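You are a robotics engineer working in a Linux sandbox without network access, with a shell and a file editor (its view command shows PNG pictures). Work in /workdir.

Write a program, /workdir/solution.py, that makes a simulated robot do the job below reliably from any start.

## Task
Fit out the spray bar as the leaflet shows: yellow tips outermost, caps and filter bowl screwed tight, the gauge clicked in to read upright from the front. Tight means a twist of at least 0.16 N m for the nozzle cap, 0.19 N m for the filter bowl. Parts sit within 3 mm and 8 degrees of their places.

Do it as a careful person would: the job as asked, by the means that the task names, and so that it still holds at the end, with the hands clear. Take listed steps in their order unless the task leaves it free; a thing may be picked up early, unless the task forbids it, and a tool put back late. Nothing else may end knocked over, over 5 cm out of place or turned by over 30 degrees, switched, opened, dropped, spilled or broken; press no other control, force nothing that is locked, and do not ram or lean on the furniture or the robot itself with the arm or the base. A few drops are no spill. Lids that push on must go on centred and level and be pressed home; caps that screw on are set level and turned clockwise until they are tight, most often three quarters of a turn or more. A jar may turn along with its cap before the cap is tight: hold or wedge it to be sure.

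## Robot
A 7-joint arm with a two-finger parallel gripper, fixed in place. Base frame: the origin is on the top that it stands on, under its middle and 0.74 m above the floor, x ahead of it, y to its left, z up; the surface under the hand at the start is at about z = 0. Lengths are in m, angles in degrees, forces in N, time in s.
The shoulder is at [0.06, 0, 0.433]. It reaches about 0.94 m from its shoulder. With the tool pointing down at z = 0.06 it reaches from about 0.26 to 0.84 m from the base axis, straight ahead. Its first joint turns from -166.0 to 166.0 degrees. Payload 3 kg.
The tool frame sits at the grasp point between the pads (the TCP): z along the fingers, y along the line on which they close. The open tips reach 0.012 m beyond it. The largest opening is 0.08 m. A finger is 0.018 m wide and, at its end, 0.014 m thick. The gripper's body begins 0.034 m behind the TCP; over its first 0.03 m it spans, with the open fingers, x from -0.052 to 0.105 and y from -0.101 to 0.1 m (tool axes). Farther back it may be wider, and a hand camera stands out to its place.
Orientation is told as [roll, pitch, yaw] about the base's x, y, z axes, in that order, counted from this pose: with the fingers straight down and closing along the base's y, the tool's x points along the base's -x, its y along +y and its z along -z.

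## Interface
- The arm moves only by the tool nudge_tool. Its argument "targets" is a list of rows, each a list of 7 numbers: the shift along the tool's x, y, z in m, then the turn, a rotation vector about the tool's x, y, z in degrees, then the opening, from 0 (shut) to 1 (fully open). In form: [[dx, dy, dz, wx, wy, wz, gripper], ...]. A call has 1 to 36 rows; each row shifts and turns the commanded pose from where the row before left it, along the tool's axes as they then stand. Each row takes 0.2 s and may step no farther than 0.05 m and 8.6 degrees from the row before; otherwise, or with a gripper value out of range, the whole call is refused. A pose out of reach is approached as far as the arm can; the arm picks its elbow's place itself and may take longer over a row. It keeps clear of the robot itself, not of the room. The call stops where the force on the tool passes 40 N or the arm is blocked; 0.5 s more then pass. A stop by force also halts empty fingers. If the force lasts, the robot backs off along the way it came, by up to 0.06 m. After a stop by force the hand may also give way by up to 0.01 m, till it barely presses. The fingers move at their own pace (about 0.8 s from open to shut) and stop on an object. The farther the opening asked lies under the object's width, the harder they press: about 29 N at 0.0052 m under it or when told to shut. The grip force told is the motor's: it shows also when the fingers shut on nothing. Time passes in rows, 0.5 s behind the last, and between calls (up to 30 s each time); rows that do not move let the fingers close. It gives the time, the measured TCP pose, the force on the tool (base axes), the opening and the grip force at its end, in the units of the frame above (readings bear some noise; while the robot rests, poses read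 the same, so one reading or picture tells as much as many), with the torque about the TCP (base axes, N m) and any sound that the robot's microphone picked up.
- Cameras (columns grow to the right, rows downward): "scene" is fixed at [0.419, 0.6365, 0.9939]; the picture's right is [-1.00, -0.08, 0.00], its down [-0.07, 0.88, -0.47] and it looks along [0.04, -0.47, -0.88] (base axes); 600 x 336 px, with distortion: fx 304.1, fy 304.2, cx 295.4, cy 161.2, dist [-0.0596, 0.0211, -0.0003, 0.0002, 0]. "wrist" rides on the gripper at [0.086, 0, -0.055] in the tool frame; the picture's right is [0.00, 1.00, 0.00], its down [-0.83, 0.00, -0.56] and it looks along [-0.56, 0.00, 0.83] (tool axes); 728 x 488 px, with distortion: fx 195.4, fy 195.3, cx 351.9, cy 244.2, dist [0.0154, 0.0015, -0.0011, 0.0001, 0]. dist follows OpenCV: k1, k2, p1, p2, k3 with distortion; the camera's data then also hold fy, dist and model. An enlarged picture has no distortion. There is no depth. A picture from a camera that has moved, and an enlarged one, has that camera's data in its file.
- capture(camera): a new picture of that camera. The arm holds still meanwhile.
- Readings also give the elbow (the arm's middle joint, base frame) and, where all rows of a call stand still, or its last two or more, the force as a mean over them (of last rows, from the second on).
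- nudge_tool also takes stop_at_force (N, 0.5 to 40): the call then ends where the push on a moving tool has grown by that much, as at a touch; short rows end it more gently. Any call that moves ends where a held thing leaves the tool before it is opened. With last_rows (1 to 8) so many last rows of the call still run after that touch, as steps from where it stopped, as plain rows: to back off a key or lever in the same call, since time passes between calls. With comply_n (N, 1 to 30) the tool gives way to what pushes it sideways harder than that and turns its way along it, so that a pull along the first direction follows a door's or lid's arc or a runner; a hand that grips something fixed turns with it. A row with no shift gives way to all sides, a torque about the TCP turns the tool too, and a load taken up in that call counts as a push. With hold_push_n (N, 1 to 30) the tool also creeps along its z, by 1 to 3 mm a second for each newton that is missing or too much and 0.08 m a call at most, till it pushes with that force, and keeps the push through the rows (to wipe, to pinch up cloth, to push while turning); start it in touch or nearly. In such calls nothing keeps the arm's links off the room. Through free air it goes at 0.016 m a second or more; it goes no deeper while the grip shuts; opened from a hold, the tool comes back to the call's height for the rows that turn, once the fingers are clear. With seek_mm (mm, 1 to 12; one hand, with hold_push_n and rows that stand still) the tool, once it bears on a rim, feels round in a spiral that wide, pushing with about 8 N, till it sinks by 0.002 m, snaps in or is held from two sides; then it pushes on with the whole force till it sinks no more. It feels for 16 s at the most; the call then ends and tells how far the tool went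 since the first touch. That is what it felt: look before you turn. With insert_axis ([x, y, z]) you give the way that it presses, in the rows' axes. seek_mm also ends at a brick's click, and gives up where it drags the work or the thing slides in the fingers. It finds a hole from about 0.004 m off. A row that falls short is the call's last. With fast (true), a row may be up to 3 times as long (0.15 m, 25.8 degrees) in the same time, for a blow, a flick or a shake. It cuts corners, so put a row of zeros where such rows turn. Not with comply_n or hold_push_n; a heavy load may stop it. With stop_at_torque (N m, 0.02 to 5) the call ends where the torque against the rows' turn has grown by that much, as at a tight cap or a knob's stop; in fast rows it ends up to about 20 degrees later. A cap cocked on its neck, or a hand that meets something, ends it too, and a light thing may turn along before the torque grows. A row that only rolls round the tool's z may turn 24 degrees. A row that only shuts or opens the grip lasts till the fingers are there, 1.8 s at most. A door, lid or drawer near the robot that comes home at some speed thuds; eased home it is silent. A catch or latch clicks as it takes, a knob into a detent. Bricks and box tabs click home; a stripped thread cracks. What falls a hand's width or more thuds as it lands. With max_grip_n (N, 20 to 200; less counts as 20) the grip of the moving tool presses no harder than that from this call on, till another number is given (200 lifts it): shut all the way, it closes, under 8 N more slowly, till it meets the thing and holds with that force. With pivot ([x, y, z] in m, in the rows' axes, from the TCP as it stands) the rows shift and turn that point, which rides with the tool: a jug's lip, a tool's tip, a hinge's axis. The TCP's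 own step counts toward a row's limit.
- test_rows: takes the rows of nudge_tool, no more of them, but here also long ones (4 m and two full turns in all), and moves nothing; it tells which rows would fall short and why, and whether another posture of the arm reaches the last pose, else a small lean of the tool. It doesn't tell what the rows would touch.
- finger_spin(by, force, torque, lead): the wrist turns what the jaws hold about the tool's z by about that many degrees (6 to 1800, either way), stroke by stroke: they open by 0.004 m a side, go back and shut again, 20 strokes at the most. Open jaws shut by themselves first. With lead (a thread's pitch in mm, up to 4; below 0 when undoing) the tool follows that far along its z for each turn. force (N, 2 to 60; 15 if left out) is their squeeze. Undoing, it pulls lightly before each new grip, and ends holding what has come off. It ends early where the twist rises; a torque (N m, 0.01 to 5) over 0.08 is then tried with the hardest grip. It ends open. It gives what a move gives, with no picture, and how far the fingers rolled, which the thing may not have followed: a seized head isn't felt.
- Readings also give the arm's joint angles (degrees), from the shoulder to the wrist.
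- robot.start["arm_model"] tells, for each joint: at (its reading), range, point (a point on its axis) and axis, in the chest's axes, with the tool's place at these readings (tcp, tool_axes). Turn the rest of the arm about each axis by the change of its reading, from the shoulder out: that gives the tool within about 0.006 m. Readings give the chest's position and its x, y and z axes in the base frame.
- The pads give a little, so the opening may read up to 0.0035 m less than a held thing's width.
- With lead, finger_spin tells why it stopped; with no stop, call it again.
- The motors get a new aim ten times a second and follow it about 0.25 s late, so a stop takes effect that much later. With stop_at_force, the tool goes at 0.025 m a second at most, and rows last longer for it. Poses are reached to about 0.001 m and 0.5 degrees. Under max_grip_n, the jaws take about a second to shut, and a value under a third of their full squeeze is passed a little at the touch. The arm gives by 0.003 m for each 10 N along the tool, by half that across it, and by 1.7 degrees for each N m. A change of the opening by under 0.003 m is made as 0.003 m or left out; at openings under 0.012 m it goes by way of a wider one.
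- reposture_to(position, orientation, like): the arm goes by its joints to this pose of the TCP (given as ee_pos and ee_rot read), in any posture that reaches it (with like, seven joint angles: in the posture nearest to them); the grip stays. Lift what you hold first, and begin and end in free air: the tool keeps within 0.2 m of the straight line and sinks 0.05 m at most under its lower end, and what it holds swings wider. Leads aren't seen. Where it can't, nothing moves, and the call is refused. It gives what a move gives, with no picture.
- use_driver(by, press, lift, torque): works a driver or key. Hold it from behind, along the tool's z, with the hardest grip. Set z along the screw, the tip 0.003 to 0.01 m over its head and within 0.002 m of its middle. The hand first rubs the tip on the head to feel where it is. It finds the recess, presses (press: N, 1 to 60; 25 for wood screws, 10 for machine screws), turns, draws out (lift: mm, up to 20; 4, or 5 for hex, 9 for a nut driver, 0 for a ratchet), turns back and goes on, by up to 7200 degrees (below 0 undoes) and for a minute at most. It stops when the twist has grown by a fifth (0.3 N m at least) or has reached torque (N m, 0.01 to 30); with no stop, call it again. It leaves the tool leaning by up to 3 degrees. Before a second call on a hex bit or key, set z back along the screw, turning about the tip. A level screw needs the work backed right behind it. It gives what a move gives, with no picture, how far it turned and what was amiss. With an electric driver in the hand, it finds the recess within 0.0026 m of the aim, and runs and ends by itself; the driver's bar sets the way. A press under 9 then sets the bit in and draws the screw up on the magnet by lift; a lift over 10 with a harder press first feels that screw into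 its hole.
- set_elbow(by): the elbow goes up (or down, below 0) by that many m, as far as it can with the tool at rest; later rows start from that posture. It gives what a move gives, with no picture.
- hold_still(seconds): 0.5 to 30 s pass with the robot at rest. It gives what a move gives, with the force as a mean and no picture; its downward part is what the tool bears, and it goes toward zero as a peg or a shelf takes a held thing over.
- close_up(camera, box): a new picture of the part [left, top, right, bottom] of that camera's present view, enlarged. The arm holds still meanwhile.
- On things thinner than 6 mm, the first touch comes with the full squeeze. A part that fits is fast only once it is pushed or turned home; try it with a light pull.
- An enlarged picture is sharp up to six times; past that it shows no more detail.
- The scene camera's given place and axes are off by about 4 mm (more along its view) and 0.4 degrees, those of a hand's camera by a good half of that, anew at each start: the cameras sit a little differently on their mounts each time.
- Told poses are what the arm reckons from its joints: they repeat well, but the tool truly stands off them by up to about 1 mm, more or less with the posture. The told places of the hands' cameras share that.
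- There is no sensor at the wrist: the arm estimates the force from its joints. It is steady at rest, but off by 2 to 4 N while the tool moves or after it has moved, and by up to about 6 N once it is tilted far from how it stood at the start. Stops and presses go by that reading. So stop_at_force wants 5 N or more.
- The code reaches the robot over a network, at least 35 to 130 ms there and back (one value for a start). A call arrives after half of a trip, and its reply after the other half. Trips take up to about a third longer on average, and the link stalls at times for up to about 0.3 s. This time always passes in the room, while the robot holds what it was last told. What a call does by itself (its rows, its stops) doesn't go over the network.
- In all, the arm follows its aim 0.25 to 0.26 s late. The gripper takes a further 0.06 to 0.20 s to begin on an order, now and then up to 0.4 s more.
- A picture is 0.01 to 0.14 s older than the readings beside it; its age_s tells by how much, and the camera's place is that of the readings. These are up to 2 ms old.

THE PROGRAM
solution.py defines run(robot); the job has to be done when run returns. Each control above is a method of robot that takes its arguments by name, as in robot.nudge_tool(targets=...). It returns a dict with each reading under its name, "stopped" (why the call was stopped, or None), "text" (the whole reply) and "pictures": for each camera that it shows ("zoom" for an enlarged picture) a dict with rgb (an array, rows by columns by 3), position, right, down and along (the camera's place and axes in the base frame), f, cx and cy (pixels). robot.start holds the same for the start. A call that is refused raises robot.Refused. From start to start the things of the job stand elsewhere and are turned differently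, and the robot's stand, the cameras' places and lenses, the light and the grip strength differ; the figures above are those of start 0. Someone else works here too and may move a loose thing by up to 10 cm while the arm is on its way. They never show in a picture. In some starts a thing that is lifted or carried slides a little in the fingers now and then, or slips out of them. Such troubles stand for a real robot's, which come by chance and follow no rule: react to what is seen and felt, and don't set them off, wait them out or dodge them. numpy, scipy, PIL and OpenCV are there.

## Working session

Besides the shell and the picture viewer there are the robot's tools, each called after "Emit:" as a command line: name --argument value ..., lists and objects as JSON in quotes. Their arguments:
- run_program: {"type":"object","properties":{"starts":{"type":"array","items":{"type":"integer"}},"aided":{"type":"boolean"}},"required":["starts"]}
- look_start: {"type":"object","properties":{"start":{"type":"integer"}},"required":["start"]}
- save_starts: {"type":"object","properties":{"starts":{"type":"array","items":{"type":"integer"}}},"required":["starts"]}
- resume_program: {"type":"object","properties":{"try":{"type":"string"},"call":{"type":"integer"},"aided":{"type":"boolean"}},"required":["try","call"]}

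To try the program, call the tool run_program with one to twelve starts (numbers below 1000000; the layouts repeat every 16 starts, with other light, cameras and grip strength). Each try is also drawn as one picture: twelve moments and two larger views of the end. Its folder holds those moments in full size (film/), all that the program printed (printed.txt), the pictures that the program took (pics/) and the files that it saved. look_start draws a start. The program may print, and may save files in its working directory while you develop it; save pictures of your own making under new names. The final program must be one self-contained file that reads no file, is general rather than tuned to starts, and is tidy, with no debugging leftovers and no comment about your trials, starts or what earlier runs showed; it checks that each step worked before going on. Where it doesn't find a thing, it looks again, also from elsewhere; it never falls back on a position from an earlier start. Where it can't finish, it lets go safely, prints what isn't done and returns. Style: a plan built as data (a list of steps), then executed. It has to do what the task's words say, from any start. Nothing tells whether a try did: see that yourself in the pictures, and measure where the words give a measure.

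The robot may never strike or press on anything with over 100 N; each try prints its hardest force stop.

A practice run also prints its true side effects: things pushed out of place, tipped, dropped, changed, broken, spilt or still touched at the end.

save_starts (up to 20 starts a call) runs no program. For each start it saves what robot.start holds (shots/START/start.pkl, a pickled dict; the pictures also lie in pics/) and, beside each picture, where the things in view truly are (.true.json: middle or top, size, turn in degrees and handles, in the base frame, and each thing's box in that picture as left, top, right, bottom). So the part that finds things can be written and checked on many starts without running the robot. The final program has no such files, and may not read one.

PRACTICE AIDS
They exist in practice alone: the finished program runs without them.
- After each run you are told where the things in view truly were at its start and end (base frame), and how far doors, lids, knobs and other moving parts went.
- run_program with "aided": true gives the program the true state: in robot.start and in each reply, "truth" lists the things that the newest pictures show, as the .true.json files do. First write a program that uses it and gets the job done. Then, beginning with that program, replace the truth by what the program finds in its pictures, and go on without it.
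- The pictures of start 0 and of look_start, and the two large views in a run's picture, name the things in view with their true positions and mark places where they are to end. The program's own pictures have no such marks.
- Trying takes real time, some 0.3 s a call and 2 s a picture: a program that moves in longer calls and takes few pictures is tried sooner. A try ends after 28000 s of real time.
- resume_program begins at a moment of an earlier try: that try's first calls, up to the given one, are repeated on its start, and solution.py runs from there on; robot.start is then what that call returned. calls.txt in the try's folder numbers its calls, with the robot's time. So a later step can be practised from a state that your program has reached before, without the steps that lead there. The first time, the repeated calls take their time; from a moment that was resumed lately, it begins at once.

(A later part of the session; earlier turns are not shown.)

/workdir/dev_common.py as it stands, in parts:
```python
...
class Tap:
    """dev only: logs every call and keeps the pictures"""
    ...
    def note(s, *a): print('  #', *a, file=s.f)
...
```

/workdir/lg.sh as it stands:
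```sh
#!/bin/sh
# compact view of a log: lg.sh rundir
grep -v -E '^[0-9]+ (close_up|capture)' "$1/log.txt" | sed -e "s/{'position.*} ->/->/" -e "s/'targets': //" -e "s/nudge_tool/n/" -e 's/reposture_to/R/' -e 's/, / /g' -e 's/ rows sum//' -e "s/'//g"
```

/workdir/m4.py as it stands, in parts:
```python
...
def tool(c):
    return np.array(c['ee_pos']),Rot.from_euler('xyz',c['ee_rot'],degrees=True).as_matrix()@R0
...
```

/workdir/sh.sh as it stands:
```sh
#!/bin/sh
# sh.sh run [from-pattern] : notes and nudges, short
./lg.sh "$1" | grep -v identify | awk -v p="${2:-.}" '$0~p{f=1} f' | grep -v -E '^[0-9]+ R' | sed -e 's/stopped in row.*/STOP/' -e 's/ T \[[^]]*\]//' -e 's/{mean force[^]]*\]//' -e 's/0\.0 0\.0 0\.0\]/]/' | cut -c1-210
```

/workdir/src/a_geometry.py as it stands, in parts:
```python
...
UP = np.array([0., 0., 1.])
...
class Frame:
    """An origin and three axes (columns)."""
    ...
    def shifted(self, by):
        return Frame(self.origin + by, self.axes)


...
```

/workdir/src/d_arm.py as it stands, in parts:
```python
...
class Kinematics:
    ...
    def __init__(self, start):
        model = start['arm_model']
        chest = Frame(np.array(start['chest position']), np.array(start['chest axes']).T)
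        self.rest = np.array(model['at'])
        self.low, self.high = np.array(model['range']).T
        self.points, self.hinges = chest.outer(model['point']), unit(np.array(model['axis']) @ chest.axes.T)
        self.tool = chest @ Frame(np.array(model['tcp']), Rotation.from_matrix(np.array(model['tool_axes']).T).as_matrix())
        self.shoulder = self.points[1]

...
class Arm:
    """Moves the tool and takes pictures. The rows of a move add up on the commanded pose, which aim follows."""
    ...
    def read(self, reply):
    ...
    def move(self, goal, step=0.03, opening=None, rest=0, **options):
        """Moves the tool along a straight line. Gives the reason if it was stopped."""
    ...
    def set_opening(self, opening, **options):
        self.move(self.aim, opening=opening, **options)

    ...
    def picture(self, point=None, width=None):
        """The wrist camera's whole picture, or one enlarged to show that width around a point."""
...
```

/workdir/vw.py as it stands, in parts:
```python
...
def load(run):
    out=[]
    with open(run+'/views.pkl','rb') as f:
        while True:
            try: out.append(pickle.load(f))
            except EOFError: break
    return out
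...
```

```bash
cd /workdir && for r in runs/03[0-8]_*; do ./sh.sh $r | grep -E "n \{1 \[0.0 0.0 0.0 \] g 19.5\} -> [0-9.]+ \[[-0-9.]+ [-0-9.]+ 0.01" | sed "s|^|$r |" | cut -c1-150; done | head -60
```

```text
runs/037_start11 494 n {1 [0.0 0.0 0.0 ] g 19.5} -> 624.7 [0.381 0.1601 0.0134] [0.0 0.2 30.0] F [-1.0 0.6 1.5] gap 0.02 2.4    stops so far: 1 the ha
runs/037_start11 573 n {1 [0.0 0.0 0.0 ] g 19.5} -> 742.4 [0.3809 0.1605 0.0137] [0.0 -0.2 0.1] F [-0.2 -0.7 1.0] gap 0.02 2.1    stops so far: 2 the 
runs/037_start11 651 n {1 [0.0 0.0 0.0 ] g 19.5} -> 875.7 [0.3821 0.161 0.0131] [-0.1 0.0 59.8] F [-0.8 0.2 2.7] gap 0.0198 2.0    stops so far: 2 the
runs/037_start11 678 n {1 [0.0 0.0 0.0 ] g 19.5} -> 915.8 [0.3844 0.1622 0.0135] [0.1 -0.2 -30.2] F [-0.3 -0.3 1.3] gap 0.0198 1.3    stops so far: 2 
runs/037_start11 705 n {1 [0.0 0.0 0.0 ] g 19.5} -> 955.4 [0.3842 0.162 0.0132] [-0.2 0.0 90.0] F [-0.3 1.5 1.3] gap 0.02 0.4    stops so far: 2 the h
runs/037_start11 734 n {1 [0.0 0.0 0.0 ] g 19.5} -> 998.5 [0.3857 0.1629 0.0133] [0.0 0.0 139.9] F [-0.9 1.1 1.8] gap 0.02 0.1    stops so far: 2 the 
runs/037_start11 975 n {1 [0.0 0.0 0.0 ] g 19.5} -> 1341.6 [0.381 0.1607 0.0135] [-0.1 -0.1 30.2] F [-0.6 0.3 2.6] gap 0.0189 4.0    stops so far: 2 t
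runs/037_start11 1002 n {1 [0.0 0.0 0.0 ] g 19.5} -> 1378.1 [0.3814 0.1598 0.0133] [0.1 -0.1 -0.1] F [0.4 0.6 0.1] gap 0.0191 3.7    stops so far: 2 t
runs/037_start11 1029 n {1 [0.0 0.0 0.0 ] g 19.5} -> 1414.0 [0.381 0.1597 0.014] [-0.1 -0.1 60.2] F [0.7 0.1 1.4] gap 0.0191 4.9    stops so far: 2 th
runs/037_start11 1056 n {1 [0.0 0.0 0.0 ] g 19.5} -> 1450.9 [0.3816 0.1592 0.0138] [0.1 -0.1 -29.8] F [0.3 2.0 3.1] gap 0.0191 4.2    stops so far: 2 
runs/037_start11 1083 n {1 [0.0 0.0 0.0 ] g 19.5} -> 1490.1 [0.3812 0.1601 0.0134] [-0.1 0.1 89.8] F [-0.3 0.6 0.7] gap 0.02 1.1    stops so far: 2 th
runs/037_start11 1114 n {1 [0.0 0.0 0.0 ] g 19.5} -> 1534.0 [0.3825 0.1603 0.0132] [0.1 -0.1 -60.1] F [-0.1 0.4 1.6] gap 0.02 0.8    stops so far: 2 t
runs/037_start11 1163 n {1 [0.0 0.0 0.0 ] g 19.5} -> 1608.4 [0.3838 0.1583 0.014] [-0.2 0.2 119.8] F [0.7 1.1 2.1] gap 0.0196 4.2    stops so far: 2 t
runs/037_start11 1191 n {1 [0.0 0.0 0.0 ] g 19.5} -> 1649.7 [0.385 0.1584 0.0145] [0.0 -0.1 150.1] F [-0.1 -1.1 1.1] gap 0.0189 2.9    stops so far: 2
runs/037_start11 1219 n {1 [0.0 0.0 0.0 ] g 19.5} -> 1691.9 [0.3845 0.159 0.0134] [-0.2 0.0 -180.0] F [1.7 0.6 2.1] gap 0.0193 5.2    stops so far: 2 
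runs/037_start11 1247 n {1 [0.0 0.0 0.0 ] g 19.5} -> 1736.3 [0.3858 0.1609 0.0141] [-0.1 0.1 -140.1] F [-0.4 -1.4 1.7] gap 0.0191 3.9    stops so far:
runs/038_start11 347 n {1 [0.0 0.0 0.0 ] g 19.5} -> 408.1 [0.3798 0.1579 0.0131] [0.2 0.0 29.8] F [-0.5 1.0 1.6] gap 0.0198 0.6   } 
runs/038_start11 463 n {1 [0.0 0.0 0.0 ] g 19.5} -> 557.1 [0.3617 0.1404 0.0126] [-0.1 0.1 40.1] F [-0.8 0.8 3.0] gap 0.0193 0.5   } 
runs/038_start11 489 n {1 [0.0 0.0 0.0 ] g 19.5} -> 592.6 [0.3801 0.1578 0.0138] [0.2 0.0 29.9] F [-0.8 1.0 3.3] gap 0.0179 2.5   } 
runs/038_start11 515 n {1 [0.0 0.0 0.0 ] g 19.5} -> 628.1 [0.3617 0.1401 0.0129] [0.1 0.1 9.9] F [-0.3 0.6 2.5] gap 0.02 0.0   } 
runs/038_start11 558 n {1 [0.0 0.0 0.0 ] g 19.5} -> 693.6 [0.3615 0.1406 0.0134] [0.1 0.1 -139.9] F [0.4 0.6 3.3] gap 0.0182 2.3   } 
runs/038_start11 599 n {1 [0.0 0.0 0.0 ] g 19.5} -> 757.6 [0.3622 0.1417 0.0156] [0.0 20.2 59.9] F [0.0 0.4 3.2] gap 0.02 1.0   } 
runs/038_start11 642 n {1 [0.0 0.0 0.0 ] g 19.5} -> 821.1 [0.3616 0.1399 0.015] [0.0 -10.2 -110.2] F [0.0 -0.9 2.5] gap 0.0198 1.1   } 
runs/038_start11 683 n {1 [0.0 0.0 0.0 ] g 19.5} -> 885.8 [0.3637 0.1405 0.0161] [-0.3 29.8 29.9] F [-1.4 1.1 2.6] gap 0.0198 0.2   } 
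runs/038_start11 724 n {1 [0.0 0.0 0.0 ] g 19.5} -> 948.7 [0.3624 0.139 0.0159] [0.1 -19.8 -160.2] F [0.0 0.5 1.4] gap 0.0196 0.9   } 
runs/038_start11 750 n {1 [0.0 0.0 0.0 ] g 19.5} -> 992.4 [0.3799 0.1573 0.0132] [-0.1 0.1 -0.1] F [0.5 0.1 0.6] gap 0.0198 0.8   } 
runs/038_start11 791 n {1 [0.0 0.0 0.0 ] g 19.5} -> 1054.8 [0.3803 0.157 0.013] [-0.2 0.0 59.8] F [0.2 0.4 1.7] gap 0.0198 0.2   } 
runs/038_start5 322 n {1 [0.0 0.0 0.0 ] g 19.5} -> 388.5 [0.3984 0.1788 0.0133] [-0.1 -0.2 30.0] F [1.7 0.8 0.8] gap 0.0196 1.3   } 
runs/038_start5 348 n {1 [0.0 0.0 0.0 ] g 19.5} -> 426.2 [0.3981 0.1787 0.0134] [0.0 -0.2 89.9] F [1.3 1.4 0.6] gap 0.0179 2.6   } 
runs/038_start5 374 n {1 [0.0 0.0 0.0 ] g 19.5} -> 465.1 [0.3977 0.1776 0.014] [0.0 -0.1 -49.8] F [-1.1 1.0 -0.2] gap 0.0194 1.5   } 
runs/038_start5 400 n {1 [0.0 0.0 0.0 ] g 19.5} -> 505.8 [0.3965 0.1782 0.0134] [0.0 0.0 119.9] F [0.1 0.7 0.2] gap 0.0194 1.1   } 
runs/038_start5 426 n {1 [0.0 0.0 0.0 ] g 19.5} -> 546.6 [0.3973 0.1784 0.0145] [0.2 10.1 60.1] F [2.6 0.6 -0.4] gap 0.0199 0.0   } 
runs/038_start5 452 n {1 [0.0 0.0 0.0 ] g 19.5} -> 584.6 [0.3962 0.1762 0.0132] [0.1 0.1 -80.1] F [0.4 0.8 -0.6] gap 0.0194 1.3   } 
runs/038_start5 570 n {1 [0.0 0.0 0.0 ] g 19.5} -> 730.0 [0.4185 0.17 0.0139] [0.1 0.0 -20.0] F [1.2 2.5 -1.1] gap 0.0196 0.8   } 
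runs/038_start5 611 n {1 [0.0 0.0 0.0 ] g 19.5} -> 792.1 [0.4169 0.17 0.0138] [0.2 0.0 -180.0] F [1.6 1.2 -1.0] gap 0.0197 0.0   } 
runs/038_start5 637 n {1 [0.0 0.0 0.0 ] g 19.5} -> 829.6 [0.4196 0.1697 0.014] [0.2 0.2 9.8] F [0.9 0.6 -0.5] gap 0.018 2.3   } 
runs/038_start5 663 n {1 [0.0 0.0 0.0 ] g 19.5} -> 865.9 [0.3935 0.1756 0.0136] [0.0 -0.1 29.8] F [1.4 1.1 -0.2] gap 0.0184 3.0   } 
runs/038_start5 704 n {1 [0.0 0.0 0.0 ] g 19.5} -> 928.5 [0.4188 0.1706 0.0134] [0.2 0.1 150.1] F [0.2 1.2 -0.9] gap 0.0197 0.6   } 
runs/038_start5 745 n {1 [0.0 0.0 0.0 ] g 19.5} -> 992.1 [0.3944 0.1758 0.0159] [-0.1 19.9 -0.1] F [2.5 1.8 -1.3] gap 0.0196 1.3   } 
runs/038_start5 771 n {1 [0.0 0.0 0.0 ] g 19.5} -> 1031.7 [0.3905 0.1753 0.0133] [0.1 0.0 -170.0] F [-0.4 0.9 0.1] gap 0.0196 0.2   } 
runs/038_start5 812 n {1 [0.0 0.0 0.0 ] g 19.5} -> 1096.2 [0.4186 0.1694 0.0155] [-0.1 -20.1 -39.9] F [1.3 -0.7 0.5] gap 0.0197 1.3   } grep: runs/031_start2/log.txt: No such file or directory
grep: runs/032_start2/log.txt: No such file or directory
```

```bash
cd /workdir && cat exbase.py | head -60; cat mk.sh build.sh; cat dev_common.py | head -120; sed -n 560,572p runs/038_start5/calls.txt | cut -c1-200
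```

```text
SH=dict(
 strainer=Shape('red',[(0,0,0),(5.5,0,1),(6.5,1.5,1),(6.5,6.2,1),(6.5,20,0),(6.5,24,1),(10.5,24,1),(10.5,32,1),(5.2,32,1),(5.2,41,1),(3.9,43,1),(0,43,1)]),
 knob=Shape('red',[(0,24,0),(10.5,24,1),(10.5,32,1),(5.2,32,1),(5.2,41,1),(3.9,43,1),(0,43,1)]),
 element=Shape('green',[(0,0,0),(11.6,0,1),(13,1.5,1),(13,14,1),(13,42,0),(13,54.5,1),(11.6,56,1),(0,56,1)],.08),
 seal=Shape('dark',[(0,0,0),(9.9,0,1),(10.5,.6,1),(10.5,3.4,1),(9.9,4,1),(0,4,1)]),
 yellow=Shape('yellow',[(0,0,0),(10.5,0,1),(10.5,3.1,1),(9.7,4,1),(7.8,4,1),(7.8,17.6,1),(4.9,22,1),(0,22,1)]),
 blue=Shape('blue',[(0,0,0),(10.5,0,1),(10.5,3.1,1),(9.7,4,1),(7.8,4,1),(7.8,17.6,1),(4.9,22,1),(0,22,1)]),
 cap=Shape('dark',[(0,0,0),(16.2,0,1),(16.9,2,1),(16.9,24.3,1),(16.5,25,1),(16.5,27,1),(15.7,28,1),(0,28,1)]),
 bowl=Shape('pale',[(0,0,0),(23.4,0,1),(23.4,17.2,1),(21.3,17.2,1),(21.2,55.6,1),(17.2,60,1),(13.9,61,1),(0,61,1)],.06),
 bore=Shape('dark',[(0,0,0),(7.05,0,1)]), neck=Shape('dark',[(0,0,0),(13.6,0,1)]), coupler=Shape('dark',[(0,0,0),(5.3,0,1)]),
)
class Ex:
    def __init__(s, robot):
        s.r = Tap(robot); s.arm = Arm(s.r); s.views = []; s.note = s.r.note
    def calibrate(s):
        pics = []
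        for az in (-20, 0):
            s.go(Frame(s.arm.model.shoulder * (1, 1, 0) + level(az) * 0.36 + UP * 0.34, tool_axes(az, -15)))
            pics.append(s.arm.picture(s.arm.tool.origin, 0.085))
        s.arm.mount, q = fit_mount(pics, s.arm.told_mount); s.note('mount', s.arm.mount.origin, s.arm.mount.axes.tolist(), s.arm.told_mount.origin, q)
    def go(s, goal):
        m = s.arm.model
        q, ok = m.inverse(goal.origin[None], goal.axes[None], m.seeds(goal.origin[None], goal.axes[None])[:, 0])
        s.arm.swing(goal, q[0])
    def over(s, goal, z=0.17):
        a = s.arm
        if a.aim.origin[2] < z - .002: a.reach(Frame(np.r_[a.aim.origin[:2], z], a.aim.axes))
        s.go(Frame(np.r_[goal.origin[:2], max(z, goal.origin[2])], goal.axes)); a.reach(goal)
    def look(s, name, point=None, width=None, **kw):
        keep = s.arm.picture; got = []
        s.arm.picture = lambda *a: got.append(keep(*a)) or got[0]
        v = s.arm.look(point, width); del s.arm.picture
        s.views.append(dict(name=name, pic=got[0], camera=v.camera.__dict__, tool=v.tool.__dict__, gap=s.arm.gap, point=point, call=s.r.n, **kw)); s.save()
        return v
    def save(s): _pickle.dump(s.views, open('views.pkl', 'wb'))
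    def find(s, kind, pose, span=0.008, zd=0.0004):
        sh = SH[kind]; v = s.look(kind, pose.at(sh.height / 2), max(sh.height, 2 * sh.radius) + 0.035)
        p, sc = sh.search(pose, v, span); p, q = sh.fit(p, [v], (.003, .003, zd))
        s.views[-1]['pose'] = p.__dict__
        s.note('find', kind, np.round(p.foot * 1e3, 2), 'moved', np.round((p.foot - pose.foot) * 1e3, 2), round(sc, 2), round(q, 2)); return p
    def inhand(s, kind, held):
        sh = SH[kind]; pose = held.outer(s.arm.tool); v = s.look(kind + '_held', pose.at(sh.height / 2), max(sh.height, 2 * sh.radius) + 0.03)
        pose = held.outer(v.tool)
        p, q = sh.fit(pose, [v], (.002, .0003, .002), (.5, 4, .5), v.tool.axes); s.views[-1]['pose'] = p.__dict__
        h = p.inner(v.tool); s.note('inhand', kind, np.round(h.foot * 1e3, 2), np.round(np.degrees(h.axis), 1), 'planned', np.round(held.foot * 1e3, 2), round(q, 2)); return h
    def pick(s, kind, pose, height, heading, lean=0, close=0., width=None, **kw):
        a = s.arm; R = tool_axes(heading, lean); sh = SH[kind]
        grasp = lambda p: Frame(p.at(height) - R @ PAD_MIDDLE, R)
        a.opening = (width or 2 * sh.radius) + 0.014
        s.over(grasp(pose).shifted(UP * 0.045)); pose = s.find(kind, pose)
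        a.reach(grasp(pose).shifted(UP * 0.02)); a.reach(grasp(pose), 0.01)
        a.set_opening(close, **kw); held = pose.inner(a.tool)
        a.reach(a.aim.shifted(UP * 0.03), 0.01); a.reach(a.aim.shifted(UP * 0.04))
        return held
    def bring(s, held, foot, heading, lean=0):
        R = tool_axes(heading, lean); return Frame(foot - R @ held.foot, R)
#!/bin/sh
# exploration build: mk.sh exN.py
cat src/a_geometry.py src/b_vision.py src/d_arm.py dev_common.py exbase.py "$@" > solution.py
#!/bin/sh
# build.sh            -> dev build (logs);  build.sh extra.py -> dev build with an extra file;  build.sh final -> clean build
cd /workdir
if [ "$1" = final ]; then cat src/*.py > solution.py; else cat src/*.py dev_common.py dev_wrap.py "$@" > solution.py; fi
python -m py_compile solution.py

import pickle as _pickle, time as _time
class Tap:
    """dev only: logs every call and keeps the pictures"""
    def __init__(s, robot):
        s._r = robot; s.start = robot.start; s.Refused = robot.Refused; s.n = 0; s.f = open('log.txt', 'w', buffering=1)
    def note(s, *a): print('  #', *a, file=s.f)
    def __getattr__(s, name):
        def call(**kw):
            short = {k: (f'{len(v)} rows sum {np.round(np.sum(v, 0)[:6] * [1e3, 1e3, 1e3, 1, 1, 1], 1).tolist()} g {v[-1][6] * 80:.1f}' if k == 'targets' else np.round(v, 3).tolist() if isinstance(v, (list, float)) else v) for k, v in kw.items()}
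            try: r = getattr(s._r, name)(**kw)
            except s.Refused as e:
                print('REFUSED', name, short, e, file=s.f); raise
            s.n += 1
            if name in ('capture', 'close_up'): print(s.n, name, file=s.f); s.truth = r.get('truth') or []
            elif name == 'test_rows': print(s.n, name, r['text'], file=s.f)
            elif name != 'hold_still' or kw['seconds'] > .5:
                extra = [l for l in r['text'].split('\n') if l.split(':')[0] not in r or l.startswith('stopped')]
                print(s.n, name, short, '->', r['time'], r['ee_pos'], r['ee_rot'], 'F', r['ft_force'], 'T', r['torque'], 'gap', r['finger_gap'], r['gripper_force'], r['stopped'] or '', extra or '',
                      {k: v for k, v in r.items() if k not in ('stopped', 'text', 'time', 'ee_pos', 'ee_rot', 'ft_force', 'torque', 'finger_gap', 'gripper_force', 'joint angles', 'elbow', 'chest position', 'chest axes', 'pictures', 'truth') and not k.startswith('joints allow')} or '',
                      r['joint angles'] if name == 'reposture_to' else '', file=s.f)
            return r
        return call
560 719.7 s reposture_to
561 720.8 s hold_still
562 720.9 s capture
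563 722.2 s hold_still
564 722.3 s close_up
565 723.2 s nudge_tool
566 726.3 s nudge_tool
567 727.5 s nudge_tool
568 728.6 s hold_still
569 728.9 s close_up
570 730.0 s nudge_tool
571 731.0 s nudge_tool
572 732.0 s nudge_tool
```

```bash
cd /workdir && cat dev_wrap.py; cat x_probe.py | head -40; cat x_drop.py
```

```text
# ======== dev only
_R = lambda x, n=1: np.round(np.asarray(x, float), n).tolist()
def _fmt(x):
    if isinstance(x, Pose): return f"P{_R(x.foot * 1e3)}" + ('' if x.axis[2] > .99999 else f"ax{_R(x.axis, 3)}")
    if isinstance(x, Way): return f"Way({'ASKEW ' * x.askew}at {_R(x.goal.origin * 1e3)} h{x.heading % 360:.0f} l{np.degrees(np.arctan2(-x.goal.axes[2, 0], -x.goal.axes[2, 2])):.0f} hov{_R(x.hover * 1e3, 0)} c{x.cost:.2f} q{_R(x.posture, 0)})"
    if isinstance(x, Frame): return f"F{_R(x.origin * 1e3)} h{(bearing(x.axes[:, 1]) - 90) % 360:.1f}"
    if isinstance(x, Thing): return x.kind.name + _fmt(x.pose)
    if isinstance(x, Kind): return x.name
    if isinstance(x, Shape): return 'S' + x.channel
    if isinstance(x, (tuple, list)): return '(' + ' '.join(map(_fmt, x)) + ')'
    if isinstance(x, np.ndarray): return str(_R(x, 3))
    if isinstance(x, (float, np.floating)): return f'{x:.3g}'
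    if isinstance(x, View): return 'view'
    if callable(x): return 'fn'
    return str(x)
_T = {}
def _true(c):
    L = _T['tap'].truth
    L = L.get('things', []) if isinstance(L, dict) else L
    L = [t for t in L if 'centre' in t]
    if not L: return ''
    t = min(L, key=lambda t: np.linalg.norm(t['centre'] - c))
    return f" TRUE {t['name'].split()[-1]} d{_R((t['centre'] - c) * 1e3)} tilt {t.get('tilt')} yaw {t.get('yaw')}" if np.linalg.norm(t['centre'] - c) < .03 else ' TRUE none'
def _wrap(cls, name, enter=False, after=None):
    f = getattr(cls, name)
    def g(self, *a, **k):
        if enter: _T['tap'].note('>', name, _fmt(a))
        t = _time.process_time()
        try: r = f(self, *a, **k)
        except Trouble as e:
            if not getattr(e, 'said', 0): _T['tap'].note('!! TROUBLE in', name, e); e.said = 1
            raise
        if after: _T['tap'].note(name, after(self, r, *a))
        elif not enter: _T['tap'].note(name, _fmt(a), '->', _fmt(r), f'{_time.process_time() - t:.1f}s' if _time.process_time() - t > 1 else '')
        return r
    setattr(cls, name, g)
_look = Arm.look
def _look2(self, point=None, width=None):
    import sys
    keep = self.picture; got = []
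    self.picture = lambda *a: got.append(keep(*a)) or got[0]
    try: v = _look(self, point, width)
    finally: del self.picture
    pic = dict(got[0]); pic['jpg'] = cv2.imencode('.jpg', pic.pop('rgb'), [cv2.IMWRITE_JPEG_QUALITY, 97, cv2.IMWRITE_JPEG_SAMPLING_FACTOR, cv2.IMWRITE_JPEG_SAMPLING_FACTOR_444])[1]
    _pickle.dump(dict(name=sys._getframe(1).f_code.co_name, pic=pic, camera=v.camera.__dict__, tool=v.tool.__dict__, gap=self.gap, point=point, call=_T['tap'].n, truth=_T['tap'].truth), _T['views']); _T['views'].flush()
    return v
Arm.look = _look2
_fit = Shape.fit
def _fit2(self, pose, view, *a, **k):
    r = _fit(self, pose, view, *a, **k)
    _pickle.dump(dict(fit=_T['tap'].n, shape=(self.channel, np.c_[self.r * 1e3, self.z * 1e3, np.r_[0, self.coloured]], self.contrast, self.flanks), start=pose.__dict__, pose=r[0].__dict__, q=r[1]), _T['views'])
    return r
Shape.fit = _fit2
for _n in ('fit', 'take', 'put', 'set_down', 'lower', 'look_at', 'screw', 'recover', 'press_home', 'inspect', 'lift_off', 'retire', 'search'): _wrap(Fitter, _n, True)
for _n in ('choose', 'way_to_socket', 'push_down', 'sight_sockets'): _wrap(Fitter, _n)
_wrap(Shape, 'locate', after=lambda sh, r, p, *a: _fmt(sh) + _fmt(p) + '->' + _fmt(r[:2]) + _true(r[0].at(sh.height / 2)))
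def _likes(cls):
    f = cls.likeness
    def g(self, pose, view):
        r = _T['like'] = f(self, pose, view); _T['pose'] = pose; return r
    cls.likeness = g
_likes(Shape); _likes(Dial)
_wrap(Fitter, 'measure_load', after=lambda s, r: f"like {_T['like']:.2f} d{_R((_T['pose'].inner(s.arm.tool).foot - s.load.held.foot) * 1e3)} " + _fmt(s.load.held) + f' lean {upright_lean(s.load.held):.1f} tilt {angle_between(s.load.held.outer(s.arm.tool).axis, UP):.1f}' + _true(s.load.held.outer(s.arm.tool).at(s.load.kind.shape.height / 2)) + (f' needle {bearing(s.arm.tool.axes @ s.load.needle) - bearing(s.bench.bar.axes[:, 0]):.1f}' if s.load.needle is not None else ''))
_wrap(Bench, 'identify', after=lambda s, r, k, *a: k.name + _fmt(r))
_wrap(Bench, 'notice', after=lambda s, r, *a: ' '.join(str(sum(t.kind is k for t in s.loose)) for k in KINDS))
_wrap(Bench, 'align_bar', after=lambda s, r, S: _fmt(s.bar) + str([(n, _R(s.bar.inner(p) * 1e3 - (SOCKETS[n][0] * 1e3, 0, SOCKETS[n][3][1] * 1e3))) for n, p in S]))
def _dump(s, r):
    b = s.bench
    _pickle.dump(dict(start={k: v for k, v in _T['tap'].start.items() if k != 'truth'}, tint=b.tint, bar=b.bar.__dict__, boxes=[(x.frame.__dict__, x.low, x.high) for x in (b.top, b.tray, *b.leaflet)],
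                      loose=[(t.kind.name, t.pose.__dict__) for t in b.loose], stands=[(c.pose.__dict__, c.radius, c.height) for c in b.stands]), open('bench.pkl', 'wb'))
    return _fmt(b.loose) + ' mount ' + str(_R(s.arm.mount.origin * 1e3, 2))
_wrap(Fitter, 'survey', after=_dump)
_run = run
def run(robot):
    _T['tap'] = Tap(robot); _T['views'] = open('views.pkl', 'wb')
    try: _run(_T['tap'])
    finally: _T['views'].close()
import pickle
def _run(robot):
    arm = Arm(robot); out = []
    arm.set_opening(0.038)
    for heading, lean, start, target in [
        (0, -55, (.32, 0, .06), (.10, 0, .06)), (0, -55, (.32, 0, .03), (.10, 0, .03)), (0, -55, (.32, 0, .1), (.10, 0, .1)),
        (0, -55, (.32, .04, .03), (.10, .04, .03)), (0, -55, (.32, .07, .03), (.10, .07, .03)), (0, -55, (.32, .1, .03), (.10, .1, .03)),
        (0, -55, (.32, .15, .03), (.08, .15, .03)), (0, -55, (.32, -.12, .03), (.08, -.12, .03)), (0, -40, (.32, .15, .02), (.08, .15, .02)),
        (0, -20, (.34, .15, .02), (.08, .15, .02)), (0, -20, (.34, 0, .02), (.08, 0, .02)), (0, -40, (.34, 0, .02), (.08, 0, .02)),
        (180, 30, (.32, .15, .02), (.08, .15, .02)), (180, 30, (.32, 0, .02), (.08, 0, .02)), (20, -55, (.32, .1, .03), (.10, .03, .03)),
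        (-90, -40, (.08, -.3, .02), (.08, -.08, .02)), (90, 30, (.08, -.3, .02), (.08, -.08, .02))]:
        start, target = np.array(start), np.array(target)
        axes = tool_axes(heading, lean); up = start + UP * .08
        seeds = arm.model.seeds(up[None], axes[None])[0]
        q, ok = arm.model.inverse(np.tile(up, (5, 1)), np.tile(axes, (5, 1, 1)), seeds)
        if not ok.any(): print('no ik', heading, lean); continue
        try: arm.swing(Frame(up, axes), q[ok][0])
        except Trouble as t: print(t); continue
        rows = [[*((start - arm.tool.origin) @ arm.tool.axes), 0, 0, 0, .475]] + [[*((target - start) / 30 @ arm.tool.axes), 0, 0, 0, .475]] * 30
        r = robot.test_rows(targets=[[float(x) for x in row] for row in rows])
        out.append((heading, lean, start, target, r['text']))
    pickle.dump(out, open('probe.pkl', 'wb'))
PLAN[:] = [(GAUGE, 'coupler'), (ELEMENT, 'neck'), (BOWL, 'neck'), (STRAINER, 'port 1'), (SEAL, 'port 1'), (YELLOW_TIP, 'port 1'), (CAP, 'port 1')]
def _run(robot):
    f = Fitter(robot); f.survey(); arm = f.arm
    rng = np.random.default_rng(int(abs(robot.start['ee_pos'][0]) * 1e4 + f.bench.tint[0] * 1e6) % 100000)
    todo = [None]
    def drop(where):
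        todo[0] = None
        robot.note('!! TROUBLE in DROPTEST', where, f.load.kind.name, _R(arm.tool.origin * 1e3))
        keep = arm.opening
        arm.set_opening(min(.08, f.load.kind.width + .008)); arm.lost_hold = True; arm.set_opening(keep)
        raise Trouble('dropped')
    travel = f.travel
    def travel2(goal, posture):
        if f.load and todo[0] == 'lift': drop('lift')
        if f.load and todo[0] == 'carry':
            route = np.vstack([arm.posture, f.planner.route(posture, f.load.points)])
            x = rng.uniform(.05, .6) * (len(route) - 1); k = int(x)
            part = np.vstack([route[1:k + 1], route[k] + (route[k + 1] - route[k]) * (x - k)])
            for fr, q in zip(arm.model.frames(part), part): arm.swing(fr, q)
            drop('carry')
        travel(goal, posture)
    f.travel = travel2
    skip = set(); out = []
    for kind, socket in PLAN:
        if socket in skip: continue
        todo[0] = rng.choice(['lift', 'carry']) if kind in DROPS else None
        try: f.fit(kind, socket); out.append('ok')
        except Trouble as t:
            out.append(f'{kind.name}: {t}'); skip.add(socket); robot.note('!! TROUBLE in FAILED', kind.name); f.retire()
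    print(out)
    f.retire()
DROPS = KINDS
```

```bash
cd /workdir && cat > ex8.py <<'EOF'
def run(robot):
    r = Tap(robot); a = Arm(r); a.opening = .032
    base = a.tool
    import cv2
    def pic(name):
        p = a.picture(a.tool.origin + a.tool.axes[:, 2] * .01, .06); cv2.imwrite(name + '.png', p['rgb'][..., ::-1])
    k = 0
    for z, op, kw in ((.0139, .0195, {}), (.0125, .0195, {}), (.0115, .0195, {}), (.0105, .0195, {}), (.012, .017, {}), (.012, .014, {}), (.012, 0., dict(max_grip_n=20))):
        r.note('trial', k, z, op)
        g = Frame(np.r_[base.origin[:2], z], base.axes)
        a.move(g, .002, stop_at_force=15)
        a.set_opening(op, **kw); a.move(a.aim, rest=3)
        pic(f'a{k}')
        a.move(a.aim.shifted(UP * .01), .003); 
        pic(f'b{k}')
        a.move(a.aim, rest=3)
        a.move(g, .002, stop_at_force=15)
        a.set_opening(.032)
        a.move(g.shifted(UP * .005), .003)
        k += 1
EOF
cat src/a_geometry.py src/b_vision.py src/d_arm.py dev_common.py ex8.py > solution.py
```

```text
(no output)
```

Emit:
resume_program --try "038_start5" --call 569 --aided true

```text
start 5: the program crashed; ended at 729 s after 0 calls; force stops 0; side effects: none; picture: runs/039_start5/film.png
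truly, at the start (base frame, m): nozzle strainer middle [0.468, 0.178, 0.022], turned 28.0 degrees; nozzle seal middle [0.687, 0.285, 0.017], turned -135.0 degrees; yellow spray tip middle [0.169, -0.242, 0.011], turned 84.0 degrees; nozzle strainer middle [0.766, 0.133, 0.022], turned -17.0 degrees; nozzle seal middle [0.655, 0.253, 0.017], turned -135.0 degrees; blue spray tip middle [0.229, -0.336, 0.011], turned 62.0 degrees; nozzle strainer middle [0.637, 0.081, 0.022], turned -52.0 degrees; nozzle seal middle [0.623, 0.222, 0.017], turned -135.0 degrees; blue spray tip middle [0.384, -0.179, 0.011], turned -23.0 degrees; nozzle strainer middle [0.478, -0.075, 0.022], turned 14.0 degrees; nozzle seal middle [0.591, 0.19, 0.017], turned -135.0 degrees; yellow spray tip middle [0.17, -0.133, 0.011], turned -97.0 degrees; filter element middle [0.538, 0.232, 0.028], turned -57.0 degrees; nozzle cap middle [0.133, -0.187, 0.014], turned -137.0 degrees; nozzle cap middle [0.238, -0.238, 0.014], turned -134.0 degrees; nozzle cap middle [0.302, -0.276, 0.014], turned -140.0 degrees
truly, at the end (base frame, m): nozzle strainer middle [0.423, -0.001, 0.072], turned 30.0 degrees; yellow spray tip middle [0.169, -0.242, 0.011], turned 84.0 degrees; nozzle strainer middle [0.331, -0.093, 0.072], turned -49.0 degrees; nozzle seal middle [0.418, 0.171, 0.002], turned -96.0 degrees; blue spray tip middle [0.229, -0.336, 0.011], turned 62.0 degrees; nozzle strainer middle [0.377, -0.047, 0.072], turned -96.0 degrees; nozzle seal middle [0.469, 0.044, 0.084], turned 168.0 degrees; blue spray tip middle [0.384, -0.179, 0.011], turned -23.0 degrees; nozzle strainer middle [0.469, 0.044, 0.072], turned 44.0 degrees; nozzle seal middle [0.393, 0.176, 0.002], turned -93.0 degrees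; yellow spray tip middle [0.17, -0.133, 0.011], turned -97.0 degrees; filter element middle [0.538, 0.232, 0.028], turned -57.0 degrees; nozzle cap middle [0.133, -0.187, 0.014], turned -137.0 degrees; nozzle cap middle [0.238, -0.238, 0.014], turned -134.0 degrees; nozzle cap middle [0.302, -0.276, 0.014], turned -140.0 degrees; nozzle cap middle [0.309, -0.398, 0.014], turned -147.0 degrees
Traceback (most recent call last):
  File "solution.py", line 786, in run
    r = Tap(robot); a = Arm(r); a.opening = .032
                        ~~~^^^
  File "solution.py", line 660, in __init__
    self.lens = robot.start['pictures']['wrist']
                ~~~~~~~~~~~~~~~~~~~~~~~^^^^^^^^^
KeyError: 'wrist'
```

```bash
cd /workdir && sed -i 's/r = Tap(robot); a = Arm(r); a.opening = .032/r = Tap(robot); r.start = dict(robot.hold_still(seconds=.5), **{k: v for k, v in robot.start.items() if k == "arm_model"}); r.start["pictures"] = robot.capture(camera="wrist")["pictures"]; r.start.setdefault("arm_model", AM); a = Arm(r); a.opening = .032/' ex8.py && python - <<'EOF'
import pickle
s = pickle.load(open('/workdir/runs/038_start5/bench.pkl','rb'))['start']
t = open('/workdir/ex8.py').read()
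open('/workdir/ex8.py','w').write('AM = ' + repr(s['arm_model']) + '\n' + t)
EOF
cat src/a_geometry.py src/b_vision.py src/d_arm.py dev_common.py ex8.py > solution.py
```

```text
(no output)
```

Emit:
resume_program --try "038_start5" --call 569 --aided true

```text
start 5: the program ran to its end; ended at 821 s after 86 calls; force stops 1, the hardest at 40 N; side effects: none; picture: runs/040_start5/film.png
truly, at the start (base frame, m): nozzle strainer middle [0.468, 0.178, 0.022], turned 28.0 degrees; nozzle seal middle [0.687, 0.285, 0.017], turned -135.0 degrees; yellow spray tip middle [0.169, -0.242, 0.011], turned 84.0 degrees; nozzle strainer middle [0.766, 0.133, 0.022], turned -17.0 degrees; nozzle seal middle [0.655, 0.253, 0.017], turned -135.0 degrees; blue spray tip middle [0.229, -0.336, 0.011], turned 62.0 degrees; nozzle strainer middle [0.637, 0.081, 0.022], turned -52.0 degrees; nozzle seal middle [0.623, 0.222, 0.017], turned -135.0 degrees; blue spray tip middle [0.384, -0.179, 0.011], turned -23.0 degrees; nozzle strainer middle [0.478, -0.075, 0.022], turned 14.0 degrees; nozzle seal middle [0.591, 0.19, 0.017], turned -135.0 degrees; yellow spray tip middle [0.17, -0.133, 0.011], turned -97.0 degrees; filter element middle [0.538, 0.232, 0.028], turned -57.0 degrees; nozzle cap middle [0.133, -0.187, 0.014], turned -137.0 degrees; nozzle cap middle [0.238, -0.238, 0.014], turned -134.0 degrees; nozzle cap middle [0.302, -0.276, 0.014], turned -140.0 degrees
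truly, at the end (base frame, m): nozzle strainer middle [0.423, -0.001, 0.072], turned 30.0 degrees; yellow spray tip middle [0.169, -0.242, 0.011], turned 84.0 degrees; nozzle strainer middle [0.331, -0.093, 0.072], turned -49.0 degrees; nozzle seal middle [0.419, 0.169, 0.01], turned -20.0 degrees; blue spray tip middle [0.229, -0.336, 0.011], turned 62.0 degrees; nozzle strainer middle [0.377, -0.047, 0.072], turned -96.0 degrees; nozzle seal middle [0.469, 0.044, 0.084], turned 168.0 degrees; blue spray tip middle [0.384, -0.179, 0.011], turned -23.0 degrees; nozzle strainer middle [0.469, 0.044, 0.072], turned 44.0 degrees; nozzle seal middle [0.393, 0.176, 0.002], turned -93.0 degrees; yellow spray tip middle [0.17, -0.133, 0.011], turned -97.0 degrees; filter element middle [0.538, 0.232, 0.028], turned -57.0 degrees; nozzle cap middle [0.133, -0.187, 0.014], turned -137.0 degrees; nozzle cap middle [0.238, -0.238, 0.014], turned -134.0 degrees; nozzle cap middle [0.302, -0.276, 0.014], turned -140.0 degrees; nozzle cap middle [0.309, -0.398, 0.014], turned -147.0 degrees
```

```bash
cd /workdir && ./sh.sh runs/040_start5 | cut -c1-150; python - <<'EOF'
import cv2, numpy as np
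rows=[]
for p in 'ab':
    ims=[cv2.resize(cv2.imread(f'/workdir/runs/040_start5/{p}{k}.png'),(364,244)) for k in range(7)]+[np.zeros((244,364,3),np.uint8)]
    rows.append(ims)
cv2.imwrite('/workdir/v/a.png', np.vstack([np.hstack(rows[0][:4]),np.hstack(rows[1][:4]),np.hstack(rows[0][4:]),np.hstack(rows[1][4:])]))
EOF
```

```text
  # trial 0 0.0139 0.0195
1 n {1 [0.0 0.0 -0.1 ] g 32.0 stop_at_force: 15} -> 730.9 [0.4183 0.1699 0.0138] [0.1 0.0 -20.0] F [1.4 2.6 -1.1] gap 0.0325 0.1    
2 n {1 [0.0 0.0 0.0 ] g 19.5} -> 731.9 [0.4183 0.1699 0.0137] [0.1 0.0 -20.0] F [1.4 2.6 -1.2] gap 0.0196 1.2   } 
3 n {4 [0.0 0.0 0.0 ] g 19.5} -> 733.4 [0.4183 0.1699 0.0138] [0.1 0.0 -20.0] F [1.3 2.6 -1.1] gap 0.0196 1.0   } 
6 n {4 [0.0 0.0 -10.0 ] g 19.5} -> 736.0 [0.4186 0.17 0.0234] [0.2 0.0 -20.0] F [1.6 0.7 -2.4] gap 0.0196 0.9    
9 n {4 [0.0 0.0 0.0 ] g 19.5} -> 738.6 [0.4185 0.17 0.0232] [0.1 0.0 -20.0] F [1.7 0.7 -2.4] gap 0.0196 0.9   } 
10 n {5 [0.0 -0.0 10.0 ] g 19.5 stop_at_force: 15} -> 740.2 [0.4183 0.1699 0.0138] [0.2 0.0 -20.0] F [2.1 0.2 -0.8] gap 0.0196 0.9    
11 n {1 [0.0 0.0 0.0 ] g 32.0} -> 741.2 [0.4182 0.1698 0.0137] [0.2 0.0 -20.0] F [2.1 0.2 -0.8] gap 0.0316 0.0   } 
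12 n {2 [0.0 0.0 -5.0 ] g 32.0} -> 742.2 [0.4179 0.1698 0.0182] [0.1 0.0 -20.0] F [2.2 0.7 -1.5] gap 0.0316 0.0    
  # trial 1 0.0125 0.0195
13 n {4 [0.0 -0.0 6.4 ] g 32.0 stop_at_force: 15} -> 743.7 [0.4185 0.1701 0.0123] [0.1 0.0 -20.0] F [1.9 0.8 1.6] gap 0.0316 0.0    
14 n {1 [0.0 0.0 0.0 ] g 19.5} -> 744.7 [0.4185 0.1701 0.0123] [0.1 0.0 -20.0] F [1.8 0.7 0.0] gap 0.0201 1.3   } 
15 n {4 [0.0 0.0 0.0 ] g 19.5} -> 746.1 [0.4185 0.1701 0.0123] [0.1 0.0 -20.0] F [1.8 0.7 -0.1] gap 0.0201 2.0   } 
18 n {4 [0.0 0.0 -10.0 ] g 19.5} -> 748.7 [0.4183 0.1702 0.0223] [0.1 -0.1 -20.0] F [0.4 0.8 -1.0] gap 0.0201 1.7    
21 n {4 [0.0 0.0 0.0 ] g 19.5} -> 751.4 [0.4182 0.17 0.0222] [0.1 0.0 -20.0] F [0.3 0.7 -1.0] gap 0.0201 1.5   } 
22 n {5 [0.0 -0.0 10.0 ] g 19.5 stop_at_force: 15} -> 753.0 [0.419 0.1701 0.0125] [0.1 -0.1 -20.0] F [1.1 0.4 0.3] gap 0.0201 2.3    
23 n {1 [0.0 0.0 0.0 ] g 32.0} -> 754.0 [0.419 0.1701 0.0125] [0.1 -0.1 -20.0] F [0.6 0.2 0.3] gap 0.032 0.4   } 
24 n {2 [0.0 0.0 -5.0 ] g 32.0} -> 755.0 [0.4178 0.1697 0.017] [0.1 0.0 -20.0] F [0.3 0.7 -0.9] gap 0.032 0.0    
  # trial 2 0.0115 0.0195
25 n {4 [0.0 -0.0 6.0 ] g 32.0 stop_at_force: 15} -> 756.4 [0.419 0.1702 0.0124] [0.1 -0.1 -20.0] F [0.6 0.2 2.1] gap 0.032 0.1    
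26 n {1 [0.0 0.0 0.0 ] g 19.5} -> 757.3 [0.4187 0.1705 0.0124] [0.1 0.0 -19.9] F [0.9 0.3 -0.5] gap 0.0291 0.0 STOP
27 n {4 [0.0 0.0 0.0 ] g 19.5} -> 759.0 [0.4187 0.1704 0.0124] [0.1 0.0 -19.9] F [0.5 -0.1 -1.3] gap 0.0179 3.2    stops so far: 1 the hardest at 40 N
30 n {4 [0.0 0.0 -10.0 ] g 19.5} -> 761.7 [0.4187 0.1703 0.0228] [0.1 0.0 -19.9] F [0.8 0.6 -3.3] gap 0.0179 2.4   {stops so far: 1 the hardest at 40 
33 n {4 [0.0 0.0 0.0 ] g 19.5} -> 764.3 [0.4186 0.1702 0.0226] [0.1 0.0 -19.9] F [0.7 0.6 -3.3] gap 0.0179 2.9    stops so far: 1 the hardest at 40 N}
34 n {6 [0.2 -0.7 10.9 -0.0 -0.0 0.1] g 19.5 stop_at_force: 15} -> 766.1 [0.4194 0.1695 0.0124] [0.1 0.0 -20.0] F [1.0 1.0 -0.2] gap 0.0179 2.3   {sto
35 n {1 [0.0 0.0 0.0 ] g 32.0} -> 767.2 [0.4187 0.1702 0.0123] [0.1 -0.1 -19.9] F [2.6 2.9 0.1] gap 0.0315 0.0    stops so far: 1 the hardest at 40 N}
36 n {2 [1.2 0.0 -4.1 ] g 32.0} -> 768.2 [0.4169 0.1694 0.0156] [0.1 0.0 -20.0] F [2.0 0.7 -3.4] gap 0.0318 0.0   {stops so far: 1 the hardest at 40 N
  # trial 3 0.0105 0.0195
37 n {3 [-1.1 0.9 5.1 ] g 32.0 stop_at_force: 15} -> 769.4 [0.4192 0.1707 0.0122] [0.0 0.0 -20.0] F [-0.9 0.0 6.0] gap 0.0318 0.4   {stops so far: 1 t
38 n {1 [0.0 0.0 0.0 ] g 19.5} -> 770.4 [0.42 0.1709 0.0125] [0.0 0.0 -20.0] F [0.0 0.6 4.6] gap 0.0201 0.0    stops so far: 1 the hardest at 40 N} 
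39 n {4 [0.0 0.0 0.0 ] g 19.5} -> 771.8 [0.4189 0.1712 0.0125] [0.0 0.0 -20.0] F [-0.8 0.8 5.1] gap 0.0194 1.0    stops so far: 1 the hardest at 40 N}
42 n {4 [0.0 0.0 -10.0 ] g 19.5} -> 774.5 [0.419 0.1706 0.0208] [0.0 0.0 -20.0] F [0.4 1.5 -2.4] gap 0.0194 1.7   {stops so far: 1 the hardest at 40 N
45 n {4 [0.0 0.0 0.0 ] g 19.5} -> 777.2 [0.4189 0.1707 0.0207] [0.0 0.0 -20.0] F [0.4 1.5 -2.4] gap 0.0194 1.8    stops so far: 1 the hardest at 40 N}
46 n {6 [0.4 -0.9 10.3 -0.1 -0.0 0.0] g 19.5 stop_at_force: 15} -> 779.0 [0.4188 0.1705 0.0124] [0.0 0.0 -20.0] F [1.3 1.2 3.0] gap 0.0194 1.9   {stop
47 n {1 [0.0 0.0 0.0 ] g 32.0} -> 780.4 [0.4187 0.1705 0.0124] [0.0 0.0 -20.0] F [0.5 0.5 -0.9] gap 0.0325 0.0    stops so far: 1 the hardest at 40 N}
48 n {2 [0.3 -0.7 -3.1 -0.1 -0.0 0.0] g 32.0} -> 781.4 [0.4177 0.169 0.0136] [0.0 0.0 -20.0] F [0.5 1.1 -0.8] gap 0.0325 0.0   {stops so far: 1 the ha
  # trial 4 0.012 0.017
49 n {1 [-0.3 1.1 1.6 -0.1 -0.0 0.0] g 32.0 stop_at_force: 15} -> 782.2 [0.418 0.1698 0.0123] [0.0 0.0 -20.0] F [-1.0 1.3 2.4] gap 0.0325 0.2   {stops
50 n {1 [0.0 0.0 0.0 ] g 17.0} -> 783.4 [0.4185 0.1702 0.0124] [0.3 0.2 -20.0] F [-0.6 1.1 1.0] gap 0.0168 3.8    stops so far: 1 the hardest at 40 N}
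51 n {4 [0.0 0.0 0.0 ] g 17.0} -> 784.8 [0.4185 0.1702 0.0124] [0.3 0.2 -20.1] F [-0.6 1.0 1.1] gap 0.0168 4.2    stops so far: 1 the hardest at 40 N}
54 n {4 [0.0 0.0 -10.0 ] g 17.0} -> 787.5 [0.4182 0.17 0.0223] [0.4 0.2 -20.0] F [1.6 1.2 -1.8] gap 0.0167 3.6   {stops so far: 1 the hardest at 40 N}
57 n {4 [0.0 0.0 0.0 ] g 17.0} -> 790.1 [0.4181 0.17 0.0221] [0.4 0.3 -20.0] F [1.7 1.3 -1.9] gap 0.0167 3.3    stops so far: 1 the hardest at 40 N} 
58 n {5 [0.0 -0.0 10.0 ] g 17.0 stop_at_force: 15} -> 791.7 [0.4185 0.1701 0.0126] [0.4 0.2 -20.0] F [2.3 2.2 -0.6] gap 0.0167 3.5   {stops so far: 1 
59 n {1 [0.0 0.0 0.0 ] g 32.0} -> 793.1 [0.4185 0.1701 0.0127] [0.4 0.2 -20.0] F [2.1 2.2 -0.4] gap 0.0316 0.1    stops so far: 1 the hardest at 40 N}
60 n {2 [0.0 0.0 -5.0 ] g 32.0} -> 794.1 [0.4181 0.17 0.0172] [0.4 0.2 -20.0] F [2.0 2.2 -1.5] gap 0.0316 0.0   {stops so far: 1 the hardest at 40 N} 
  # trial 5 0.012 0.014
61 n {3 [0.0 -0.0 5.0 ] g 32.0 stop_at_force: 15} -> 795.3 [0.4191 0.1702 0.0126] [0.4 0.2 -20.0] F [1.6 1.4 1.1] gap 0.0316 0.1   {stops so far: 1 th
62 n {1 [0.0 0.0 0.0 ] g 14.0} -> 796.3 [0.4177 0.1703 0.0124] [0.3 0.1 -20.0] F [0.7 0.0 2.3] gap 0.0138 0.2    stops so far: 1 the hardest at 40 N} 
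63 n {4 [0.0 0.0 0.0 ] g 14.0} -> 797.8 [0.4177 0.1703 0.0124] [0.2 0.1 -20.0] F [0.7 0.0 2.1] gap 0.0138 0.1    stops so far: 1 the hardest at 40 N} 
66 n {4 [0.0 0.0 -10.0 ] g 14.0} -> 800.4 [0.418 0.1701 0.0217] [0.3 0.2 -20.0] F [0.8 0.7 -2.2] gap 0.0136 0.1   {stops so far: 1 the hardest at 40 N
69 n {4 [0.0 0.0 0.0 ] g 14.0} -> 803.1 [0.4181 0.1702 0.0219] [0.3 0.2 -20.0] F [0.9 0.6 -2.2] gap 0.0136 0.0    stops so far: 1 the hardest at 40 N}
70 n {5 [0.0 -0.0 10.0 ] g 14.0 stop_at_force: 15} -> 804.7 [0.4186 0.1705 0.0127] [0.4 0.2 -20.0] F [0.8 1.0 -1.1] gap 0.0136 0.2   {stops so far: 1 
71 n {1 [0.0 0.0 0.0 ] g 32.0} -> 805.7 [0.4189 0.1711 0.0123] [0.3 0.1 -20.0] F [1.2 3.3 0.6] gap 0.0313 0.0    stops so far: 1 the hardest at 40 N} 
72 n {2 [0.2 -1.3 -4.7 0.2 -0.1 -0.0] g 32.0} -> 806.7 [0.4174 0.1681 0.0167] [-0.2 -0.1 -20.1] F [1.4 0.9 -2.5] gap 0.0316 0.0   {stops so far: 1 the
  # trial 6 0.012 0.0
73 n {3 [-0.2 2.0 4.7 -0.3 0.1 -0.1] g 32.0 stop_at_force: 15} -> 807.9 [0.4185 0.1706 0.0124] [0.3 0.1 -20.0] F [0.1 1.8 0.7] gap 0.0316 0.0   {stops
74 n {1 [0.0 0.0 0.0 ] g 0.0 max_grip_n: 20} -> 809.9 [0.4186 0.1711 0.0124] [0.5 0.0 -20.1] F [0.1 0.2 3.2] gap 0.0026 20.1    stops so far: 1 the ha
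75 n {4 [0.0 0.0 0.0 ] g 0.0} -> 811.3 [0.4186 0.1711 0.0124] [0.5 0.0 -20.1] F [0.5 0.4 2.8] gap 0.0026 20.2    stops so far: 1 the hardest at 40 N} 
78 n {4 [0.0 0.1 -10.0 ] g 0.0} -> 814.0 [0.4182 0.1701 0.022] [0.5 0.0 -20.1] F [0.5 0.6 -0.8] gap 0.0026 19.9   {stops so far: 1 the hardest at 40 N
81 n {4 [0.0 0.0 0.0 ] g 0.0} -> 816.6 [0.4182 0.1701 0.0219] [0.5 0.0 -20.1] F [0.7 0.9 -0.9] gap 0.0026 19.2    stops so far: 1 the hardest at 40 N}
82 n {6 [-0.1 -1.3 10.4 0.4 0.0 -0.1] g 0.0 stop_at_force: 15} -> 818.4 [0.4181 0.1691 0.0123] [0.0 -0.3 -20.1] F [1.2 1.1 0.4] gap 0.0026 20.0   {sto
83 n {1 [0.0 0.0 0.0 ] g 32.0} -> 819.6 [0.4187 0.1696 0.0125] [0.0 -0.3 -19.6] F [1.1 2.3 1.2] gap 0.0315 0.0    stops so far: 1 the hardest at 40 N}
84 n {2 [0.0 0.0 -5.0 ] g 32.0} -> 820.6 [0.4182 0.1692 0.0167] [0.0 -0.3 -19.6] F [0.0 0.5 -2.0] gap 0.0315 0.0   {stops so far: 1 the hardest at 40 
```

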